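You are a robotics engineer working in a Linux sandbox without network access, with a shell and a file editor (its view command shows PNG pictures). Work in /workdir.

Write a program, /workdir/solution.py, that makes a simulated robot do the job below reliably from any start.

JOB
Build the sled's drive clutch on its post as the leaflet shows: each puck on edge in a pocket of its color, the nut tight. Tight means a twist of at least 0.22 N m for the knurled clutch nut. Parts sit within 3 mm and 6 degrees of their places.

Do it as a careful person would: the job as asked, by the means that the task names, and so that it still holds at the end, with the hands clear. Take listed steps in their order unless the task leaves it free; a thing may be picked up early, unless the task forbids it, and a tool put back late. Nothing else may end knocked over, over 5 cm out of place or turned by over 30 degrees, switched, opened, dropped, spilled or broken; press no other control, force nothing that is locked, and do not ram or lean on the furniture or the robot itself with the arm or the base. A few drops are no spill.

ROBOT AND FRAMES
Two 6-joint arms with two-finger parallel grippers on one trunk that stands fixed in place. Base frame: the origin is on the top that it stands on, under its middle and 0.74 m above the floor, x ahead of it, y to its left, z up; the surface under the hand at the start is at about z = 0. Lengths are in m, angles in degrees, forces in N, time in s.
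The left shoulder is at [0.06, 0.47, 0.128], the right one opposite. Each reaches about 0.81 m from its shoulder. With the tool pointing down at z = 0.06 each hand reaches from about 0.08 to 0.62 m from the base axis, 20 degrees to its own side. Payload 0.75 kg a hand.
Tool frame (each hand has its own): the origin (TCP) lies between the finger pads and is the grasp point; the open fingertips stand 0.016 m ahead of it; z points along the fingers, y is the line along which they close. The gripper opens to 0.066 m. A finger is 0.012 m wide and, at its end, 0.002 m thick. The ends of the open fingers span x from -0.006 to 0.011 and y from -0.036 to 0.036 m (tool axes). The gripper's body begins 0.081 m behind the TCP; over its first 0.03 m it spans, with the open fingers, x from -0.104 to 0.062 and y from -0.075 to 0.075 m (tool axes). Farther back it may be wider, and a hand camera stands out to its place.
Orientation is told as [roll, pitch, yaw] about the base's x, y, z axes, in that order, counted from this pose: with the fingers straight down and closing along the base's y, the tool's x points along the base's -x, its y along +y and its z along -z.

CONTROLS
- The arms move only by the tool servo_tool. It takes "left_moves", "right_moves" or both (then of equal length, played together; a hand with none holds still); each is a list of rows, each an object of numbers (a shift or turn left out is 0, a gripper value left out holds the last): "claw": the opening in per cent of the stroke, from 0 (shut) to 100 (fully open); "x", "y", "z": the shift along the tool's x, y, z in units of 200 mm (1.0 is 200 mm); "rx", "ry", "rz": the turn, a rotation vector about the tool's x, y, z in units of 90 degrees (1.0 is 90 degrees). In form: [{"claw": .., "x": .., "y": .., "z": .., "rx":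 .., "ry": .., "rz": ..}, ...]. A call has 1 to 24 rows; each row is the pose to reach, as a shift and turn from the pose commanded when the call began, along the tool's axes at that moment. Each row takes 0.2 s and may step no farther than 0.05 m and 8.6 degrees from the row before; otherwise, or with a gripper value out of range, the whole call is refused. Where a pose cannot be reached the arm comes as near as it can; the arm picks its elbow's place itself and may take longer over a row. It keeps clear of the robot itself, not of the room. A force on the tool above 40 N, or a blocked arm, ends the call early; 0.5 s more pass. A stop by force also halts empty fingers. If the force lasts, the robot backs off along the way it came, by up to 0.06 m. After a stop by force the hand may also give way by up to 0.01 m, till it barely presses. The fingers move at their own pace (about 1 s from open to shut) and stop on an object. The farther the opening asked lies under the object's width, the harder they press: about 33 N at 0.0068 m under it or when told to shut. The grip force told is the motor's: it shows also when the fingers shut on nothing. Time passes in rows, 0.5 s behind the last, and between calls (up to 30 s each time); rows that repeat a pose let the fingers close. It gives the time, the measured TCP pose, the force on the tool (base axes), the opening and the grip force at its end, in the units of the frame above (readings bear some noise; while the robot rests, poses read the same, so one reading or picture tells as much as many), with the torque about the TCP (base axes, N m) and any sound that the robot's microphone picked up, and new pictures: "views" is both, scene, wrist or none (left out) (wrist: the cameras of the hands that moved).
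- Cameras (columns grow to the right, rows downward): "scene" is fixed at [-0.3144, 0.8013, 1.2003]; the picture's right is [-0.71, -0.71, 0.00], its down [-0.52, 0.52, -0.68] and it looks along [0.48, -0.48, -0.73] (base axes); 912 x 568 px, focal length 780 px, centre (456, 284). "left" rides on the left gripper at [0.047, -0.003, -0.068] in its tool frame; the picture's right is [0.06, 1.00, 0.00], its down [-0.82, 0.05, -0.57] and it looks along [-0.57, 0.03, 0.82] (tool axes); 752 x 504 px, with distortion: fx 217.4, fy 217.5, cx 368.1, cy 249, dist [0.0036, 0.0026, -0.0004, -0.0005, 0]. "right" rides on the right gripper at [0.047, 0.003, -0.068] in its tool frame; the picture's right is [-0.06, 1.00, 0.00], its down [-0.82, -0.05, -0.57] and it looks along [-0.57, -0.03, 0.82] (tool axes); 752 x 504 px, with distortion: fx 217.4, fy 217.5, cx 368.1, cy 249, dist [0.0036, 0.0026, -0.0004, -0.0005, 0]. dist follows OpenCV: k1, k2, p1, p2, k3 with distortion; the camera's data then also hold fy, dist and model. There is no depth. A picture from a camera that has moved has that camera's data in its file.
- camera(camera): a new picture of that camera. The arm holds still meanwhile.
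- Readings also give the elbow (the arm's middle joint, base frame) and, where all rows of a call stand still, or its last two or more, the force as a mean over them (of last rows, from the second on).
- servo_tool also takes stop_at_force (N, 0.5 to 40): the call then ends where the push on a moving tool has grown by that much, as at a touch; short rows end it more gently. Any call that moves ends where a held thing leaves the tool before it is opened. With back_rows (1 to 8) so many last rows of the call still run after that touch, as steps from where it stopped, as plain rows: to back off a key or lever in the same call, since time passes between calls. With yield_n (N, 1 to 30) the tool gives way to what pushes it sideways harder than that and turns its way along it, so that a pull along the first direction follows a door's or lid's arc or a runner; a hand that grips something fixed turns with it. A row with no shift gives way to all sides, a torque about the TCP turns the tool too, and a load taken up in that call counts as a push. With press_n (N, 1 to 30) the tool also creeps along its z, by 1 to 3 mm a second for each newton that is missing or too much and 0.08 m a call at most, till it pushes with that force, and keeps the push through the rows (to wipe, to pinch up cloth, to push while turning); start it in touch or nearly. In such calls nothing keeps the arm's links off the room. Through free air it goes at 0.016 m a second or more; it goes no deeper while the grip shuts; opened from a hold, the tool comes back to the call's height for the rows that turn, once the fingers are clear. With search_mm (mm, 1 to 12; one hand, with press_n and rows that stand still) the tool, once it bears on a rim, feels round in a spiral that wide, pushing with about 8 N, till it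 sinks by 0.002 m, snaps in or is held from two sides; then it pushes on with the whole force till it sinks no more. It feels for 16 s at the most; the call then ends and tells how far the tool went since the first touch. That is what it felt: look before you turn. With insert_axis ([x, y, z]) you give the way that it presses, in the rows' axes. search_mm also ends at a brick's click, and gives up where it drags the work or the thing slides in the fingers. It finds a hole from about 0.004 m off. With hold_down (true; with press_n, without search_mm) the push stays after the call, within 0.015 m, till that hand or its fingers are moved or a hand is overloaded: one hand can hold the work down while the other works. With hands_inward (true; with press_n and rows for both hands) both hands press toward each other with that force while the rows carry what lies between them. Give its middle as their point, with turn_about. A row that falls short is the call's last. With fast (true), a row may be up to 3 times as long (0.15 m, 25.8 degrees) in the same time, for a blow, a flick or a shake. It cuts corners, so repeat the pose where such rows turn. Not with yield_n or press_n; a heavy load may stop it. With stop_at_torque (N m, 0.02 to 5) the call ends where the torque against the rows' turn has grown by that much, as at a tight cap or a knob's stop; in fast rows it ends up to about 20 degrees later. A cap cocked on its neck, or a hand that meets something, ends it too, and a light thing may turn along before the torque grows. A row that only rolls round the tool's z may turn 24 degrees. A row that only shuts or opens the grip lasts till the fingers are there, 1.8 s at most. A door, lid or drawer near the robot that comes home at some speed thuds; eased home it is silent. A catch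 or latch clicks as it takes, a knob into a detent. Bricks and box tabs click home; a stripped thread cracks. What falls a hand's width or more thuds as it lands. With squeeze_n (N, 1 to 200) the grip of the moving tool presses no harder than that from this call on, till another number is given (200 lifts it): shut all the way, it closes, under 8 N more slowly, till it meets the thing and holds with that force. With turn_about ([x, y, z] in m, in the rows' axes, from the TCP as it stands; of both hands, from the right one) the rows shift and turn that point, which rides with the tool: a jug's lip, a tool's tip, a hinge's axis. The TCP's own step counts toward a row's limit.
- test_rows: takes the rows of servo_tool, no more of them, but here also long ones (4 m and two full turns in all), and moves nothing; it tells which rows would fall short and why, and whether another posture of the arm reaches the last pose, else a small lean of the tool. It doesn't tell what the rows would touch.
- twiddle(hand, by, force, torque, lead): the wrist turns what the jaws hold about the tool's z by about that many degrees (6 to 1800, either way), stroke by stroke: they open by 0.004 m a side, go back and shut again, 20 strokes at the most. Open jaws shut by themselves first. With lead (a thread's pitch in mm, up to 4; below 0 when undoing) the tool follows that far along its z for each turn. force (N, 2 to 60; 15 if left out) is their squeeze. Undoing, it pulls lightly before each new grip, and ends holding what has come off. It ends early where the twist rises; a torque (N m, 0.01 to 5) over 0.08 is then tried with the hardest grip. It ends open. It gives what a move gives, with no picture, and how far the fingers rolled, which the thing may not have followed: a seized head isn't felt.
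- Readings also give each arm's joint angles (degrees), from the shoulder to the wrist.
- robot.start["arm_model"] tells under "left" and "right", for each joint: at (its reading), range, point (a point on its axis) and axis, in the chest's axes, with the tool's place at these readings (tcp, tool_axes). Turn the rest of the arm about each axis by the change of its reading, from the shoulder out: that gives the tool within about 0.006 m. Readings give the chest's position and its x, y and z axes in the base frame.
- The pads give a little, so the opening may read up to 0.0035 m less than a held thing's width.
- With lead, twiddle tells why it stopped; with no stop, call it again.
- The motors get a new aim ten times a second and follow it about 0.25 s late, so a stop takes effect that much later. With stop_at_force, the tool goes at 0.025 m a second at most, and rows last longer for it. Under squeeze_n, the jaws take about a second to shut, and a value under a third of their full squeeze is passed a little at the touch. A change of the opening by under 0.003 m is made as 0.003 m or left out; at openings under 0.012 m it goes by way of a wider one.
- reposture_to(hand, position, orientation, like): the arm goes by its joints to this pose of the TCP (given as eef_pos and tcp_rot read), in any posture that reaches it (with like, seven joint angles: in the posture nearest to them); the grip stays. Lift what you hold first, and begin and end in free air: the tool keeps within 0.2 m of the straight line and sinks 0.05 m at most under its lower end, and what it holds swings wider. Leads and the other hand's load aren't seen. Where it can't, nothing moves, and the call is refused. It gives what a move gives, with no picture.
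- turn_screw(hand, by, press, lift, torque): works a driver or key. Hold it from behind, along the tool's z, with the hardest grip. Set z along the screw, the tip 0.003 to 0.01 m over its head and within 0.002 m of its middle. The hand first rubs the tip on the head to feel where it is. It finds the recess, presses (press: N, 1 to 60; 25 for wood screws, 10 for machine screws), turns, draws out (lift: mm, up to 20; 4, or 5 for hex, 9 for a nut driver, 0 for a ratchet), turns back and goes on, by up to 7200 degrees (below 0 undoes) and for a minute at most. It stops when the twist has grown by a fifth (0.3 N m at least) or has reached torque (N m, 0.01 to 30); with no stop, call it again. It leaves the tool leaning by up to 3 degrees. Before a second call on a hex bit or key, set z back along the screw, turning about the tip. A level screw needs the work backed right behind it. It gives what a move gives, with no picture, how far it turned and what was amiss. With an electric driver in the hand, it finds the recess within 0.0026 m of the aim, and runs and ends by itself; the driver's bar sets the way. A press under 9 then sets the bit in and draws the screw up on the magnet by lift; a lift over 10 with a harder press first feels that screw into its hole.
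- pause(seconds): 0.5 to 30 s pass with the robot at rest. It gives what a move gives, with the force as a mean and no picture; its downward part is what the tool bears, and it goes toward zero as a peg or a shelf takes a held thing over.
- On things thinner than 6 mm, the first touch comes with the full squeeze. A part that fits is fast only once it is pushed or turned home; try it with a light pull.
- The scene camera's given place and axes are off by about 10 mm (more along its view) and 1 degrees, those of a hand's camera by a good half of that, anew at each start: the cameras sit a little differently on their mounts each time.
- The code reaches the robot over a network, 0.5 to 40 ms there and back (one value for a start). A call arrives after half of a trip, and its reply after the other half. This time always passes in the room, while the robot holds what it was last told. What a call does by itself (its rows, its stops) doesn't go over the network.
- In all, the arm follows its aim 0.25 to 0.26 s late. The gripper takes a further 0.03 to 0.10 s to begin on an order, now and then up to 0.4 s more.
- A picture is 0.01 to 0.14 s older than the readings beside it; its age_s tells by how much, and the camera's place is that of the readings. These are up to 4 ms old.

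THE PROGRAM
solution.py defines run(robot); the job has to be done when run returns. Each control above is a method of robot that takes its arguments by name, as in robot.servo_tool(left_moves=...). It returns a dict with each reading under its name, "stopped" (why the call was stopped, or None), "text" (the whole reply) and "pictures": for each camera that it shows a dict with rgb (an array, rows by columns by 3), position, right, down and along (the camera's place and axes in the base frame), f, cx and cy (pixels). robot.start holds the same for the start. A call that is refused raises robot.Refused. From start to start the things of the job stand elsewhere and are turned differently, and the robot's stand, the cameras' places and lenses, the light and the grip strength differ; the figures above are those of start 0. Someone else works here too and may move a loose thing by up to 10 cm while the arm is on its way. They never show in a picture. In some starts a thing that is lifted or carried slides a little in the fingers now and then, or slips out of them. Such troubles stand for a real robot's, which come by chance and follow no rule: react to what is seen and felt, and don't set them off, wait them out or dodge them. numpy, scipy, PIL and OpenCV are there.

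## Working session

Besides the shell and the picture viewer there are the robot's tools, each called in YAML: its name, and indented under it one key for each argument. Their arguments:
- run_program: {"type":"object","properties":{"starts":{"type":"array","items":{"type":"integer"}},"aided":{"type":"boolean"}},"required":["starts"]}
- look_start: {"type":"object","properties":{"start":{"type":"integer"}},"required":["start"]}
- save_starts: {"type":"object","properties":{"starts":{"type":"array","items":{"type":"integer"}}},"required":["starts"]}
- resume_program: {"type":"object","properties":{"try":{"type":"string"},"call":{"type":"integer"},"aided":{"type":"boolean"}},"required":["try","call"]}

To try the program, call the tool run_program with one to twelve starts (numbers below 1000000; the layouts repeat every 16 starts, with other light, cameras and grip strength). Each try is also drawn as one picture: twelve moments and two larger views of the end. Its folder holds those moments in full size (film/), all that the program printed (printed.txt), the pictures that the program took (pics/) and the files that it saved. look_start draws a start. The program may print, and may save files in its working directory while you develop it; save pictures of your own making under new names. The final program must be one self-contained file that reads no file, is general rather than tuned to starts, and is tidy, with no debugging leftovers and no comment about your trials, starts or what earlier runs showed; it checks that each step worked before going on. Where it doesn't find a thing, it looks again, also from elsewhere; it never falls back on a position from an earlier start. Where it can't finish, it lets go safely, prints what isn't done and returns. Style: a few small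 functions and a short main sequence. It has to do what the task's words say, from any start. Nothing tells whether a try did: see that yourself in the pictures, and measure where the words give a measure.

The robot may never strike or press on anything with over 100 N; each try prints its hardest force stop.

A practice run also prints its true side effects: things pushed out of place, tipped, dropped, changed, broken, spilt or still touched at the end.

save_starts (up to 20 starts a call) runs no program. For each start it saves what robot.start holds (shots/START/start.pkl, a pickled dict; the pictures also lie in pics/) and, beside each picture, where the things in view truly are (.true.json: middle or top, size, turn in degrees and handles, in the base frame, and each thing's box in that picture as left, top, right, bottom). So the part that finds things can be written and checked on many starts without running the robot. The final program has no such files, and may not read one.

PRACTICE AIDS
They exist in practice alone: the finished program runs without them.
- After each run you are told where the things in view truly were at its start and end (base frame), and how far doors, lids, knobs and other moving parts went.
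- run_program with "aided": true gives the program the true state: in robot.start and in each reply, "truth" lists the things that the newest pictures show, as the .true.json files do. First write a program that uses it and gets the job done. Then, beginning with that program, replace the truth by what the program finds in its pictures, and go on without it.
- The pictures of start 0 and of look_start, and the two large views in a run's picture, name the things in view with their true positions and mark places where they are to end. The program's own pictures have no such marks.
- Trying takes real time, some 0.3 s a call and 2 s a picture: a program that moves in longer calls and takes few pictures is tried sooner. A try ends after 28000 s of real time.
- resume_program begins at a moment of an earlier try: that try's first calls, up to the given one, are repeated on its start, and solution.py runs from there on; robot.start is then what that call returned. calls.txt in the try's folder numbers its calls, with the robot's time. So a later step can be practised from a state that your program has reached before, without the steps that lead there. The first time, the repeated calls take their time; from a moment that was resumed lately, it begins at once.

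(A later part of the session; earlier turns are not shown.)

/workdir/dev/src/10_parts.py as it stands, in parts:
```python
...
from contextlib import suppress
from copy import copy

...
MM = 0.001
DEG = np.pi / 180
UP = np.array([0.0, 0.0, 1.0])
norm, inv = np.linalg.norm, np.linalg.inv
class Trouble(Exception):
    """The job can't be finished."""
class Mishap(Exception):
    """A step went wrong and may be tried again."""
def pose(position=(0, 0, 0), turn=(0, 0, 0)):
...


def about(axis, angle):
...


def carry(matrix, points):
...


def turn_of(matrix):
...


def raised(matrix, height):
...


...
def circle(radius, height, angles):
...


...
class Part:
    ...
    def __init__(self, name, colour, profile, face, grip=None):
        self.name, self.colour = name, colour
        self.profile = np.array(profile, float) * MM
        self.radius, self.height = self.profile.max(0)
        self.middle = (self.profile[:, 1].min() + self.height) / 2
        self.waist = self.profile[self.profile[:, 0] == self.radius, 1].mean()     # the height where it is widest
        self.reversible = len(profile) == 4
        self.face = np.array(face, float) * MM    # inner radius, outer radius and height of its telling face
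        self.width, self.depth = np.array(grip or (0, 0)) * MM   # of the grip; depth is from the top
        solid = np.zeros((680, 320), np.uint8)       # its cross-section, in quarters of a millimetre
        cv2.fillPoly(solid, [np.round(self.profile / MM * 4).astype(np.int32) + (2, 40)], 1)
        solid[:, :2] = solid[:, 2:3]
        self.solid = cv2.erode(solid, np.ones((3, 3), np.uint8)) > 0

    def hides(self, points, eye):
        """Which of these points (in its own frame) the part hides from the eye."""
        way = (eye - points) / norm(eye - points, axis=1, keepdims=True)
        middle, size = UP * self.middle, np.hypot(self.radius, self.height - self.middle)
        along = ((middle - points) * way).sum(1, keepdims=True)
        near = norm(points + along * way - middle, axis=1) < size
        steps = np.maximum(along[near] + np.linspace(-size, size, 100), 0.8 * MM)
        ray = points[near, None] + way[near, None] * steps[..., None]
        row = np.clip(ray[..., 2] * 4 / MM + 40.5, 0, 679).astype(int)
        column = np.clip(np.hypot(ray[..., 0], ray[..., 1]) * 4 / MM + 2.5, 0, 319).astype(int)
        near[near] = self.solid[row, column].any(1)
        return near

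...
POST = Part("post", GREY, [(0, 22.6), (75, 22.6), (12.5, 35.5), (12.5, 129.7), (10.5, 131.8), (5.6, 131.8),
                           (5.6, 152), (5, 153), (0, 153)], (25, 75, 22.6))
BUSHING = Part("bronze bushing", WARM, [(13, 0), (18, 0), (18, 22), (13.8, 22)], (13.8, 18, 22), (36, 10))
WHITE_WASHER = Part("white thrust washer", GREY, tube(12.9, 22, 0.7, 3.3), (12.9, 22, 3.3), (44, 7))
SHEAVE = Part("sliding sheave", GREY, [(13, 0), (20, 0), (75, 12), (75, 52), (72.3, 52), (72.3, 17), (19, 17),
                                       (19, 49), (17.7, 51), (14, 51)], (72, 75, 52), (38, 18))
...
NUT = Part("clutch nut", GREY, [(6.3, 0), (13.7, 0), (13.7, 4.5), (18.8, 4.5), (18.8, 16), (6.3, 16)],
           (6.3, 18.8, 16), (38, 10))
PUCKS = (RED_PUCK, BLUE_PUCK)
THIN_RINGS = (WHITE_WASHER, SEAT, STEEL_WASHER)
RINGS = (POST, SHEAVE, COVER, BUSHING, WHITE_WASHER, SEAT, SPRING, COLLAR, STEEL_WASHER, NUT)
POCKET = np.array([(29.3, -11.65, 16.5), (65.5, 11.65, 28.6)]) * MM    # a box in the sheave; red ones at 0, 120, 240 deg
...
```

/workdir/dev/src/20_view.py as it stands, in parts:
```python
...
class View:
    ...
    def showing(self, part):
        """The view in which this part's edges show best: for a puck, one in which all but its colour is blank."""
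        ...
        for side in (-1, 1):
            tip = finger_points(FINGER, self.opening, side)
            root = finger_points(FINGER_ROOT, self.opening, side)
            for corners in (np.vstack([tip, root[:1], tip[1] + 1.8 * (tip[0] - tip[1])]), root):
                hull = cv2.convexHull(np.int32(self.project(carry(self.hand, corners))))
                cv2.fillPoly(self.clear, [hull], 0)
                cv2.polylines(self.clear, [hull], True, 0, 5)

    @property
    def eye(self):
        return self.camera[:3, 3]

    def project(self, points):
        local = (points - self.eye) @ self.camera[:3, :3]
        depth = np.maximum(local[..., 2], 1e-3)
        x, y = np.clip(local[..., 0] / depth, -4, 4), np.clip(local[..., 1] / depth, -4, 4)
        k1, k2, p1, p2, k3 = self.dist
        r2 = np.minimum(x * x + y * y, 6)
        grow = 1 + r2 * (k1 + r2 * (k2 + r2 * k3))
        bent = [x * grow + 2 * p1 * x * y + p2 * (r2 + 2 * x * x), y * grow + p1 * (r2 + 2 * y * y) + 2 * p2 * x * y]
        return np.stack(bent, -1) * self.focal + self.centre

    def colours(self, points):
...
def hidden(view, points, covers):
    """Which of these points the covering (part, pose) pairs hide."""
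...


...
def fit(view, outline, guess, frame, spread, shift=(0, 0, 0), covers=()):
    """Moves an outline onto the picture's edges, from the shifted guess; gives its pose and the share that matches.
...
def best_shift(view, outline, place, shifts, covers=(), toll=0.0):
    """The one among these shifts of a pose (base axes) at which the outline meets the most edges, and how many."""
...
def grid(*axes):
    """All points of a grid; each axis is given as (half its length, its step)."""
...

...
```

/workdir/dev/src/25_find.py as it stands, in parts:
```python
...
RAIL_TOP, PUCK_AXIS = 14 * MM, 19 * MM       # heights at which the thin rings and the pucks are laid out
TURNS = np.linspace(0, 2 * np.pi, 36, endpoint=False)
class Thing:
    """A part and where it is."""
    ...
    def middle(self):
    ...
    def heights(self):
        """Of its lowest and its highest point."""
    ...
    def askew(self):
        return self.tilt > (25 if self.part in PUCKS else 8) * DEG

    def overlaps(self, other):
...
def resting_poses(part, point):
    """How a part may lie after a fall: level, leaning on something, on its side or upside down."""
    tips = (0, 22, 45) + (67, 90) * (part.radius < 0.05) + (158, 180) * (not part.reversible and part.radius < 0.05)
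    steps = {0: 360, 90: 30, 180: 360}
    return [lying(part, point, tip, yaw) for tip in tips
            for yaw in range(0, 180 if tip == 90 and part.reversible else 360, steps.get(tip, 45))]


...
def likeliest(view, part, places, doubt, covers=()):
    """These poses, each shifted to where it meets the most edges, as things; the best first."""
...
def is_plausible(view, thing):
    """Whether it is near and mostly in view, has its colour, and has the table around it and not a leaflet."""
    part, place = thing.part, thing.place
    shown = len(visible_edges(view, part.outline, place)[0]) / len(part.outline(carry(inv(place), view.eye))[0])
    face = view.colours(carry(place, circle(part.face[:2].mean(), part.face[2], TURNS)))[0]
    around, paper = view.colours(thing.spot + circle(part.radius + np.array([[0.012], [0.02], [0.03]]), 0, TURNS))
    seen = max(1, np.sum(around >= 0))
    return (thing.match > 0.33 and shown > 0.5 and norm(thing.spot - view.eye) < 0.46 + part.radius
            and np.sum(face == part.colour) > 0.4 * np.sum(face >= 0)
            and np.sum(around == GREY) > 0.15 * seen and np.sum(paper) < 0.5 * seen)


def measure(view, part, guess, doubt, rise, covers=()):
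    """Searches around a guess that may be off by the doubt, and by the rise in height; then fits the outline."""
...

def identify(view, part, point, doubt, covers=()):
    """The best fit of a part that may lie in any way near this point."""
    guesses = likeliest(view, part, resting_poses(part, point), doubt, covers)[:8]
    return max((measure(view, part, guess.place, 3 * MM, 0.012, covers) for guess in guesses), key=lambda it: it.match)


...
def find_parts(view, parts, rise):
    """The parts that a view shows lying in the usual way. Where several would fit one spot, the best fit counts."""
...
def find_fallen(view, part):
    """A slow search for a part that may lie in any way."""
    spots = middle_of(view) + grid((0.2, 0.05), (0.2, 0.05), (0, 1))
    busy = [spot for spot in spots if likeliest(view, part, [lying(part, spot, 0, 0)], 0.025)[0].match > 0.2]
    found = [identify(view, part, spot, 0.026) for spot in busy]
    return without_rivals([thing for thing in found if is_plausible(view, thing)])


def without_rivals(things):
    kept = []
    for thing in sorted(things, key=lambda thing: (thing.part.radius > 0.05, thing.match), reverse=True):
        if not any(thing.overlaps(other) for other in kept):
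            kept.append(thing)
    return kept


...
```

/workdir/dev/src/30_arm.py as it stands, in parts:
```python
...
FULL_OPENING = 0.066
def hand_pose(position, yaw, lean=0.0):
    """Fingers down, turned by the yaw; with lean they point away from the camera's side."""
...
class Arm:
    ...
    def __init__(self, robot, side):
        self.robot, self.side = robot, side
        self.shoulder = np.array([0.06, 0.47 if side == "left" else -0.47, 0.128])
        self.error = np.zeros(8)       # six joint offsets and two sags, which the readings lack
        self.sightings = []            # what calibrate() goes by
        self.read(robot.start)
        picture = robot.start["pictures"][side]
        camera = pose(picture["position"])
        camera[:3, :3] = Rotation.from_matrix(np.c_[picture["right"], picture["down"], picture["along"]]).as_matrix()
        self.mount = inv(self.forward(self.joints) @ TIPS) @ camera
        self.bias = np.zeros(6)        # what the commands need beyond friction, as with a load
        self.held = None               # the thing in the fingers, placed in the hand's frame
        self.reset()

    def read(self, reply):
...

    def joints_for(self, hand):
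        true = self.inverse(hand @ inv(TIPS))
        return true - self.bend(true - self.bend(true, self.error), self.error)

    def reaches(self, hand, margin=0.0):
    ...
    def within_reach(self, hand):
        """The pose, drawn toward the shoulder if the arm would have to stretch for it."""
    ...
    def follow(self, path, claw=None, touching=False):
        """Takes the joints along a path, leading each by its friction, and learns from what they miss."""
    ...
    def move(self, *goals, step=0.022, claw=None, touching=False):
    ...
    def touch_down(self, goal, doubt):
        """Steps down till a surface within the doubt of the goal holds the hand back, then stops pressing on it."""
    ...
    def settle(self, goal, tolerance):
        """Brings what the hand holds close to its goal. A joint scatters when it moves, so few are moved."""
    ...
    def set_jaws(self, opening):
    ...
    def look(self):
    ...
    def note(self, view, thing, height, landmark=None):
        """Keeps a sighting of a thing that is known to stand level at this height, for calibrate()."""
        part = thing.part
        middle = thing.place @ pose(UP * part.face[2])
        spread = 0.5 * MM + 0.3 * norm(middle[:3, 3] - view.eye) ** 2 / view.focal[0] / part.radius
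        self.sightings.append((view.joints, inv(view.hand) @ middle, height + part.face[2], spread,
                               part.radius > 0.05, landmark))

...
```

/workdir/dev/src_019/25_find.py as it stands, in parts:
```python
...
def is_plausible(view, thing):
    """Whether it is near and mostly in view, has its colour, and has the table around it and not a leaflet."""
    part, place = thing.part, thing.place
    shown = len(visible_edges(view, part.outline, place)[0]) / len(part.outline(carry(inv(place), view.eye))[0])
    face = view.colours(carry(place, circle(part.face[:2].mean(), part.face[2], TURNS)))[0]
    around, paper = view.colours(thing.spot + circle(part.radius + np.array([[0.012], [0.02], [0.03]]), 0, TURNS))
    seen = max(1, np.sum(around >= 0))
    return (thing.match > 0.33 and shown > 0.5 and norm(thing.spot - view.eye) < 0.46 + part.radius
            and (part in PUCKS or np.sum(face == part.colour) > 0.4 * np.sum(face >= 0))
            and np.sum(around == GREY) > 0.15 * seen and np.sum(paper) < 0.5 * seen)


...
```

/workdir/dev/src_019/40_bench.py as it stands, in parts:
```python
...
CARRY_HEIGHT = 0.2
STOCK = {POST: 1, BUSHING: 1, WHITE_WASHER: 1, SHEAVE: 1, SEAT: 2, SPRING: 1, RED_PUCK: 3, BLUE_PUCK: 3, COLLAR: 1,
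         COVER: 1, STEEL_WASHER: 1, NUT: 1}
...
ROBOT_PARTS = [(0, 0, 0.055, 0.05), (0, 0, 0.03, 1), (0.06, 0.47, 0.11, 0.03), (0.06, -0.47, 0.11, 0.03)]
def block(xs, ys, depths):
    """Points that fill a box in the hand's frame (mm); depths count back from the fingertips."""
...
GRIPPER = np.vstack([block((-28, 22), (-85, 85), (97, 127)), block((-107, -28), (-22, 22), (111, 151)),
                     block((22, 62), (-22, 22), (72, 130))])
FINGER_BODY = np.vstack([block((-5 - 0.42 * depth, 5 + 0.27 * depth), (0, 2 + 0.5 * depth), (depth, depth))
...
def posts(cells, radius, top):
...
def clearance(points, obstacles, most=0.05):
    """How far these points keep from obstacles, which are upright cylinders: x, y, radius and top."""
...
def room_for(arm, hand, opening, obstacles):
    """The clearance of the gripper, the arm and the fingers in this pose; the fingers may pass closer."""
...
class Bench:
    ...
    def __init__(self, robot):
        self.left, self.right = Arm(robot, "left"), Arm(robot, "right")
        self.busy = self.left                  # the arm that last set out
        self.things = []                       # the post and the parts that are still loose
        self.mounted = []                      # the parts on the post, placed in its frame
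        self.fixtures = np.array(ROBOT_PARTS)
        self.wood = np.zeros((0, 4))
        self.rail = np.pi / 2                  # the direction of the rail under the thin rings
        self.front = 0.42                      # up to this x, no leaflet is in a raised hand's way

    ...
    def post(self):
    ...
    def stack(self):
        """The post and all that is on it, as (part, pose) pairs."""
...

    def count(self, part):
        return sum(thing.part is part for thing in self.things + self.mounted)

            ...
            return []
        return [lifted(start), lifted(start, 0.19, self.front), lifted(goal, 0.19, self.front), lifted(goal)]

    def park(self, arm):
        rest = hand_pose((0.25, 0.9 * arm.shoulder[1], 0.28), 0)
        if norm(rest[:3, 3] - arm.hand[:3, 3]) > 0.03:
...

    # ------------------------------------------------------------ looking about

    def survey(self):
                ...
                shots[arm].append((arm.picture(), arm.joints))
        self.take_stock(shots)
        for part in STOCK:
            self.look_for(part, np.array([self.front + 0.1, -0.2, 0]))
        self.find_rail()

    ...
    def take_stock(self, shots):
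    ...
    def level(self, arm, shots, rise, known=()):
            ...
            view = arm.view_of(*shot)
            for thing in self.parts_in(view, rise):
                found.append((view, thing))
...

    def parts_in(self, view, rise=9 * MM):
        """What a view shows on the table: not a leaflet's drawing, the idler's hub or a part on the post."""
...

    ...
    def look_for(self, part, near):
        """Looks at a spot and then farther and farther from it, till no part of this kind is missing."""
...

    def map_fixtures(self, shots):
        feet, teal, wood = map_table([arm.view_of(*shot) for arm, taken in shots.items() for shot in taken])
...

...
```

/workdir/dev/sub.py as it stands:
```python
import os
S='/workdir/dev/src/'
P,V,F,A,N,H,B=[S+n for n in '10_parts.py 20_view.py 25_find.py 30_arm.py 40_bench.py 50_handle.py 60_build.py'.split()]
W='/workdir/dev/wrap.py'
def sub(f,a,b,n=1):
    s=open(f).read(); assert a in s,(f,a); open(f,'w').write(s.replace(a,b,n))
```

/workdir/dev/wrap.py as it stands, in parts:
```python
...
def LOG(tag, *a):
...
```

```bash
cd /workdir/dev; python3 - <<'E'
from sub import *
sub(P,'''        self.waist = self.profile[self.profile[:, 0] == self.radius, 1].mean()     # the height where it is widest
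        self.reversible = len(profile) == 4
''','''        self.reversible, self.wide = len(profile) == 4, self.radius > 0.05
''')
sub(P,'''   # of the grip; depth is from the top
''','''   # of the grip; depth is from the top
        widest = self.profile[self.profile[:, 0] == self.radius].mean(0) * (2, 1)
        self.girth, self.waist = (self.width, self.height - self.depth / 2) if self.wide else widest   # grip if askew
''')
sub(P,'''    def hides(self''','''    def tilt(self, rise):
        """How far it is tipped when its axis has this upward share: rings belong upright, pucks on edge."""
        rise = np.clip(rise, -1, 1)
        return abs(np.arcsin(rise)) if self in PUCKS else np.arccos(abs(rise) if self.reversible else rise)

    def hides(self''')
sub(F,'''    @property
    def tilt(self):
        """How far it is tipped from the way it goes into the clutch: rings level and upright, pucks on edge."""
        rise = np.clip(self.place[2, 2], -1, 1)
        return abs(np.arcsin(rise)) if self.part in PUCKS else np.arccos(abs(rise) if self.part.reversible else rise)

''','')
sub(F,'''        return self.tilt > (25 if self.part in PUCKS else 8) * DEG
''','''        return self.part.tilt(self.place[2, 2]) > (25 if self.part in PUCKS else 8) * DEG

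    @property
    def width(self):
        return self.part.girth if self.askew else self.part.width
''')
sub(F,"(0, 22, 45) + (67, 90) * (part.radius < 0.05) + (158, 180) * (not part.reversible and part.radius < 0.05)","(0, 15) if part.wide else (0, 22, 45, 67, 90) + (158, 180) * (not part.reversible)")
sub(F,"(thing.part.radius > 0.05, thing.match)","(thing.part.wide, thing.match)")
sub(F,"and np.sum(face == part.colour) > 0.4 * np.sum(face >= 0)","and (part in PUCKS or np.sum(face == part.colour) > 0.4 * np.sum(face >= 0))")
sub(F,'''def identify(view, part, point, doubt, covers=()):
    """The best fit of a part that may lie in any way near this point."""
    guesses = likeliest(view, part, resting_poses(part, point), doubt, covers)[:8]
''','''def identify(view, part, points, doubt, covers=()):
    """The best fit of a part that may lie in any way near one of these points."""
    places = [place for point in points for place in resting_poses(part, point)]
    guesses = likeliest(view, part, places, doubt, covers)[:8]
''')
sub(F,"identify(view, part, spot, 0.026)","identify(view, part, [spot], 0.026)")
sub(A,"part.radius > 0.05, landmark","part.wide, landmark")
sub(A,'''        self.held = None               # the thing in the fingers, placed in the hand's frame
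''','''        self.held = None               # the thing in the fingers, placed in the hand's frame
        self.grip = 0.0                # the opening at which the fingers took it
''')
sub(A,'''    def joints_for(self, hand):''','''    @property
    def holds(self):
        return self.held is not None and abs(self.opening - self.grip) < 3 * MM

    def joints_for(self, hand):''')
# ---------------- bench
sub(N,'''                     block((22, 62), (-22, 22), (72, 130))])''','''                     block((22, 62), (-22, 22), (72, 130)), block((-28, 22), (-22, 22), (143, 216))])''')
sub(N,'''        self.fixtures = np.array(ROBOT_PARTS)
''','''        self.lost_at = None                    # where a part may last have gone astray
        self.missed = []                       # things that a close look didn't find
        self.fixtures = np.array(ROBOT_PARTS)
''')
s=open(N).read()
a=s.index("    def count(self, part):");b=s.index("    # ------------------------------------------------------------ looking about")
s=s[:a]+'''    def lacks(self, part):
        return sum(thing.part is part for thing in self.things + self.mounted) < STOCK[part]

    def obstacles(self, without=None, finished=False):
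        """All that is in a hand's way now, or will be when the clutch is finished."""
        axis = self.post.spot[:2]
        rows = [(*axis, POST.radius, 0.036), (*axis, 12.5 * MM, POST.height)]
        rows += [(*axis, 0.075, 0.12), (*axis, 0.026, 0.137)] * finished
        for thing in [Thing(*pair) for pair in self.stack[1:]] + self.things:
            if thing.part is SHEAVE and thing is not without:
                bottom, top = thing.heights
                rows += [(*thing.spot[:2], 0.075, bottom + POCKET[1, 2]), (*thing.spot[:2], 0.019, top),
                         posts(thing.spot + circle(0.072, 0, TURNS), 5 * MM, top)]
            elif thing.part is not POST and thing is not without:
                rows.append((*thing.spot[:2], thing.part.radius, thing.heights[1]))
        return np.vstack([self.fixtures] + rows)

    # ------------------------------------------------------------ getting about

    def travel(self, arm, goal, claw=None):
        """Up, back from the leaflets and the camera's pole, across, and down; the other arm makes way."""
        self.park(self.left if arm is self.right else self.right)
        self.busy = arm
        arm.move(*self.way(arm, goal), goal, claw=claw)

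    def way(self, arm, goal):
        def lifted(hand, drawn_in=False):
            x, body = hand[0, 3], carry(hand, GRIPPER)[:, 0]
            shift = max(0, 0.19 - x, 0.08 - body.min()) - max(0, x - self.front, body.max() - self.front - 0.12)
            return arm.within_reach(pose((shift * drawn_in, 0, max(0.0, CARRY_HEIGHT - hand[2, 3]))) @ hand)
        start = arm.hand
        if norm((inv(start) @ goal)[:3, 3]) < 0.05 and norm(turn_of(inv(start) @ goal)) < 5 * DEG:
            return []
        return [lifted(start), lifted(start, True), lifted(goal, True), lifted(goal)]

    def park(self, arm):
        rest = hand_pose((0.25, 0.9 * arm.shoulder[1], 0.28), 0)
        if norm(rest[:3, 3] - arm.hand[:3, 3]) > 0.03:
            arm.move(*self.way(arm, rest), rest, claw=FULL_OPENING)

'''+s[b:]
open(N,'w').write(s)
sub(N,'''        self.take_stock(shots)
        for part in STOCK:
            self.look_for(part, np.array([self.front + 0.1, -0.2, 0]))
''','''        self.take_stock(shots)
        self.find_missing()
''')
s=open(N).read()
a=s.index("    def parts_in(self");b=s.index("    def map_fixtures(")
s=s[:a]+'''    def on_the_table(self, view, things):
        """Leaves out a leaflet's drawings, the idler's hub and the parts on the post."""
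        covers = self.stack if self.mounted else []
        return [thing for thing in things if clearance(thing.spot[None] + UP * 0.02, self.fixtures) > 0.015
                and not np.any(hidden(view, thing.spot[None], covers))]

    def add_missing(self, things):
        for thing in sorted(things, key=lambda thing: -thing.match):
            misses = sum(other.part is thing.part and thing.overlaps(other) for other in self.missed)
            if thing.match > 0.42 and self.lacks(thing.part) and misses < 2 and not any(map(thing.overlaps, self.things)):
                self.things.append(thing)
                LOG("found", thing)

    def look_at(self, spot):
        """Looks down on a spot from the nearer hand and adds what was missing."""
        arm = self.left if spot[1] > 0 else self.right
        lean = np.clip(1.3 * (spot[0] - 0.2), 0, 28 * DEG)
        hand = arm.within_reach(hand_pose(spot + (-0.25 * np.tan(lean), 0, CARRY_HEIGHT), 0, lean))
        if arm.reaches(hand, -DEG) and room_for(arm, hand, FULL_OPENING, self.fixtures) > 0.02:
            self.travel(arm, hand, FULL_OPENING)
            view = arm.look()
            self.add_missing(self.on_the_table(view, find_parts(view, RINGS + PUCKS, 9 * MM)))
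            for part in filter(self.lacks, STOCK if self.lost_at is not None else ()):
                self.add_missing(self.on_the_table(view, find_fallen(view, part)))

    def find_missing(self):
        """Looks where a part went astray, or at the table's far side, then ever farther off till none is missing."""
        near = np.array([self.front + 0.1, -0.2, 0]) if self.lost_at is None else self.lost_at
        spots = [np.array([x, y, 0]) for x in (0.13, 0.3, 0.47, 0.64) for y in (-0.5, -0.3, -0.1, 0.1, 0.3, 0.55)]
        for spot in [near] + sorted(spots, key=lambda spot: norm(spot - near)):
            if any(map(self.lacks, STOCK)):
                self.look_at(spot)
        for part in filter(self.lacks, STOCK):
            raise Trouble(f"the {part.name} can't be found")

'''+s[b:]
open(N,'w').write(s)
sub(N,"            for thing in self.parts_in(view, rise):","            for thing in self.on_the_table(view, find_parts(view, RINGS + PUCKS * (rise < 0.01), rise)):")
E
cat > /workdir/dev/src/50_handle.py <<'E'


# ---------------------------------------------------------------- picking up and putting down

HOVER = 0.03          # of the fingertips over a part, for the last look
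ENOUGH_ROOM = 8 * MM
ANY_LEAN = (0, 10, 20, 30)
STEEP_LEANS = np.arange(-45, 71) * DEG     # for setting right what lies askew


def jaws_for(thing):
    return min(FULL_OPENING, thing.width + 0.02)


def corner(hand):
    """How far the lower corners of the fingertips lie under their middle."""
    return abs(hand[2, 0]) * 5 * MM


def on_rail(thing):
    return thing.part in THIN_RINGS and not thing.askew and thing.middle[2] > 0.6 * RAIL_TOP


def grip_pose(thing, yaw, lean):
    """A thing that lies askew is taken across its waist; a thin ring on the table with the fingertips on the table."""
    bottom, top = thing.heights
    hand = hand_pose(thing.spot + UP * (top - thing.part.depth), yaw, lean)
    if thing.askew:
        hand = hand_pose(carry(thing.place, UP * thing.part.waist), yaw, lean) @ pose(UP * 6 * MM)
        return raised(hand, max(0.0, bottom + corner(hand) + MM - hand[2, 3]))
    if thing.part in THIN_RINGS:
        return raised(hand, corner(hand) / 2 if on_rail(thing) else bottom + corner(hand) - hand[2, 3])
    return hand


def over(thing, hand, height):
    """The hand's pose, raised till the fingertips are this high over the thing."""
    return raised(hand, max(thing.part.depth, thing.heights[1] - hand[2, 3]) + height)


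def grip_yaw(thing, wanted):
    """The nearest yaw that suits: any for what lies flat, a puck on edge by its faces, all else across its axis."""
    x, y = thing.place[:2, 2]
    if np.hypot(x, y) < np.sin(8 * DEG):
        return wanted
    yaw = np.arctan2(y, x) + np.pi / 2 * (not thing.askew)
    return yaw + np.pi * np.round((wanted - yaw) / np.pi)


def righting(held):
    """The hand's lean at which a held part is tipped the least, and how awkward it is to set it down so."""
    x, _, z = held.place[:3, 2]
    cost = 60 * held.part.tilt(-x * np.sin(STEEP_LEANS) - z * np.cos(STEEP_LEANS)) + 20 * STEEP_LEANS ** 2
    return STEEP_LEANS[np.argmin(cost)], cost.min()


def best_grip(bench, arm, thing, leans, finished=False):
    """The room at the best grip of a thing (below 0 if there is none), and the hand's yaw and lean for it."""
    options, bearing = [(-1.0, -1.0, -1.0, 0.0, 0.0)], arm.bearing(thing.spot)
    obstacles = bench.obstacles(thing, finished)
    if clearance(thing.spot[None], bench.wood) > 0:
        obstacles = np.vstack([obstacles, bench.wood])
    for yaw in {grip_yaw(thing, bearing + turn * DEG) for turn in range(-150, 151, 10)}:
        if on_rail(thing) and thing.part.radius * abs(np.cos(yaw - bench.rail)) < 18 * MM:
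            continue        # the fingertips would meet the rail's ridges
        for lean in np.array(range(-40, 41, 10) if thing.askew else leans) * DEG:
            hand = grip_pose(thing, yaw, lean)
            if arm.reaches(hand, 8 * DEG) and arm.reaches(over(thing, hand, HOVER)):
                room = room_for(arm, hand, jaws_for(thing), obstacles)
                strain = 12 * abs(lean) + 2 * abs(yaw - bearing) + 30 * max(0, 40 * DEG - arm.joints_for(hand)[2])
                strain += thing.askew and righting(Thing(thing.part, inv(hand) @ thing.place))[1]
                options.append((min(room, ENOUGH_ROOM), min(room, 0.02) - strain * MM, room, yaw, lean))
    return max(options)[2:]


def look_closely(bench, arm, thing):
    """Measures anew where a thing is and how it lies."""
    view, part = arm.look(), thing.part
    seen = measure(view, part, thing.place, 0.02, 0.012, bench.stack)
    if seen.match < 0.6 or seen.askew:
        other = identify(view, part, [thing.spot, thing.spot + UP * thing.heights[0]], 0.02, bench.stack)
        seen = other if other.match > seen.match + 0.06 else seen
    LOG("seen", view, seen)
    if seen.match < 0.55 and not is_plausible(view, seen):
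        bench.things.remove(thing)
        bench.missed.append(thing)
        raise Mishap(f"the {part.name} isn't where it was")
    thing.place = seen.place


def pick_up(bench, arm, thing, leans):
    """Takes a thing after a close look at it, unless that look calls for another plan; tells whether it did."""
    room, yaw, lean = best_grip(bench, arm, thing, leans)
    if room < 0:
        raise Mishap(f"no room to take the {thing.part.name}")
    bench.travel(arm, over(thing, grip_pose(thing, yaw, lean), HOVER), jaws_for(thing))
    expected = copy(thing)
    look_closely(bench, arm, thing)
    if norm(thing.spot - expected.spot) > 0.015 or thing.askew != expected.askew or abs(grip_yaw(thing, yaw) - yaw) > 0.2:
        return False
    grip = grip_pose(thing, grip_yaw(thing, yaw), lean)
    arm.move(over(thing, grip, 0), step=8 * MM)
    arm.settle(over(thing, grip, 0), 1.2 * MM)
    if thing.part in THIN_RINGS and not thing.askew and not on_rail(thing):
        arm.touch_down(grip, 4 * MM)
    else:
        arm.move(grip, step=4 * MM, touching=True)
    close_on(arm, thing)
    arm.held, arm.grip = Thing(thing.part, inv(arm.hand) @ thing.place), arm.opening
    arm.held.place[1, 3] -= arm.held.middle[1]
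    LOG("gripped", arm, arm.held)
    bench.things.remove(thing)
    arm.move(raised(grip, HOVER), step=8 * MM)
    return True


def close_on(arm, thing):
    arm.set_jaws(0)
    if abs(arm.opening - thing.width + 1.2 * MM) > 3.5 * MM:
        arm.set_jaws(jaws_for(thing))
        raise Mishap(f"the {thing.part.name} isn't between the fingers")


def check_hold(arm, view):
    """Measures anew how the part sits in the fingers: it may have slid, or swung about the line between them."""
    held, part, fits = arm.held, arm.held.part, []
    view, frame = view.showing(part), view.hand @ pose(held.middle)
    shifts = grid((7 * MM, 0.7 * MM), (0, 1), (7 * MM, MM)) @ view.hand[:3, :3].T
    for swing in sorted(range(-90, 91, 15), key=abs):
        guess = frame @ about(1, swing * DEG) @ inv(frame) @ view.hand @ held.place
        place, match = fit(view, part.outline, guess, frame, [4 * MM, 0.7 * MM, 4 * MM, DEG, 5 * DEG, DEG],
                           best_shift(view, part.outline, guess, shifts, toll=25)[0])
        fits.append(Thing(part, place, match - 0.06 * (swing != 0)))
        if fits[0].match > 0.5 or abs(held.place[1, 2]) > 0.5:
            break
    seen = max(fits, key=lambda thing: thing.match)
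    LOG("held", view, held, seen.place, seen.match)
    if seen.match < 0.28 or not arm.holds:
        raise Mishap(f"the {part.name} doesn't show in the fingers")
    held.place = inv(view.hand) @ seen.place


def let_go(arm, margin, height):
    """Opens the fingers by a margin and lifts them to a height."""
    if arm.held and arm.held.part.wide:
        arm.bias = np.zeros(6)         # the load is off the arm
    arm.follow([arm.joints], touching=True)
    arm.set_jaws(arm.opening + margin)
    arm.held = None
    arm.move(arm.within_reach(raised(arm.hand, max(0.0, height - arm.hand[2, 3]))), step=8 * MM)


def set_down_pose(held, spot, yaw, lean):
    """The hand's pose at which the held part, or else the hand, first meets the table at this spot."""
    hand = hand_pose(spot, yaw, lean)
    bottom = Thing(held.part, hand @ held.place).heights[0]
    return raised(hand, -min(bottom, -corner(hand), carry(hand, GRIPPER)[:, 2].min() - 5 * MM))


def free_spot(bench, arm):
    """A hand pose that sets the held part right on clear table, where the left hand can take it at any later time."""
    held, obstacles = arm.held, np.vstack([bench.obstacles(finished=True), bench.wood])
    leans = (0, 20 * DEG) if abs(held.place[1, 2]) > 0.5 else righting(held)[:1]
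    spots = grid((0.18, 0.015), (0.42, 0.015), (0, 1)) + (0.27, 0.26, 0)
    effort = np.max([abs(norm(spots - each.shoulder * (1, 1, 0), axis=1) - 0.37) for each in (arm, bench.left)], 0)
    for spot in spots[np.argsort(effort + 0.1 * norm(spots - bench.post.spot, axis=1) * (arm is bench.left))]:
        if clearance(spot[None] - UP, obstacles, 1) < held.part.radius + 0.03:
            continue
        for turn, lean in product(sorted(range(-150, 151, 30), key=abs), leans):
            hand = set_down_pose(held, spot, arm.bearing(spot) + turn * DEG, lean)
            thing = Thing(held.part, hand @ held.place)
            if (arm.reaches(hand, 15 * DEG) and arm.reaches(raised(hand, 0.1))
                    and room_for(arm, hand, arm.opening + 0.02, obstacles) > 2 * ENOUGH_ROOM
                    and best_grip(bench, bench.left, thing, leans_for(held.part)[:3], True)[0] > 2 * ENOUGH_ROOM):
                return hand
    raise Trouble(f"no free spot for the {held.part.name}")


def set_aside(bench, arm):
    hand = free_spot(bench, arm)
    bench.travel(arm, raised(hand, 0.025))
    arm.touch_down(hand, 7 * MM)
    LOG("aside", arm, arm.held, hand)
    thing = Thing(arm.held.part, arm.hand @ arm.held.place)
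    thing.place = raised(thing.place, -thing.heights[0])
    let_go(arm, 0.02, thing.heights[1] + HOVER)
    bench.things.append(thing)


def bring_near(bench, thing):
    """Sets a thing right within the left hand's reach, with whichever hand has more room at it."""
    arm = max((bench.left, bench.right), key=lambda arm: min(0.012, best_grip(bench, arm, thing, ANY_LEAN)[0]))
    if pick_up(bench, arm, thing, ANY_LEAN):
        set_aside(bench, arm)


def leans_for(part):
    return (0,) if part in (NUT, SHEAVE) else ANY_LEAN if part in PUCKS else (0, 10, 20)


def fetch(bench, part):
    """Gets a part of this kind into the left hand, the way it goes into the clutch."""
    bench.find_missing()
    for _ in range(9):
        thing = max((thing for thing in bench.things if thing.part is part), key=lambda thing: thing.spot[1])
        if thing.askew or best_grip(bench, bench.left, thing, leans_for(part))[0] < ENOUGH_ROOM:
            bring_near(bench, thing)
        elif pick_up(bench, bench.left, thing, leans_for(part)):
            return
    raise Mishap(f"the {part.name} can't be brought into the left hand")


def clear_around_post(bench):
    """Moves away the parts that the growing clutch would wall in."""
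    bench.find_missing()
    for thing in 3 * [thing for thing in bench.things if thing.part not in (POST, BUSHING, WHITE_WASHER, SHEAVE)]:
        if thing in bench.things and all(best_grip(bench, arm, thing, ANY_LEAN, True)[0] < ENOUGH_ROOM
                                         for arm in (bench.left, bench.right)):
            bring_near(bench, thing)
E
sed -i 's/^from copy import copy$/from copy import copy\nfrom itertools import product/' /workdir/dev/src/10_parts.py
```

```text
(no output)
```

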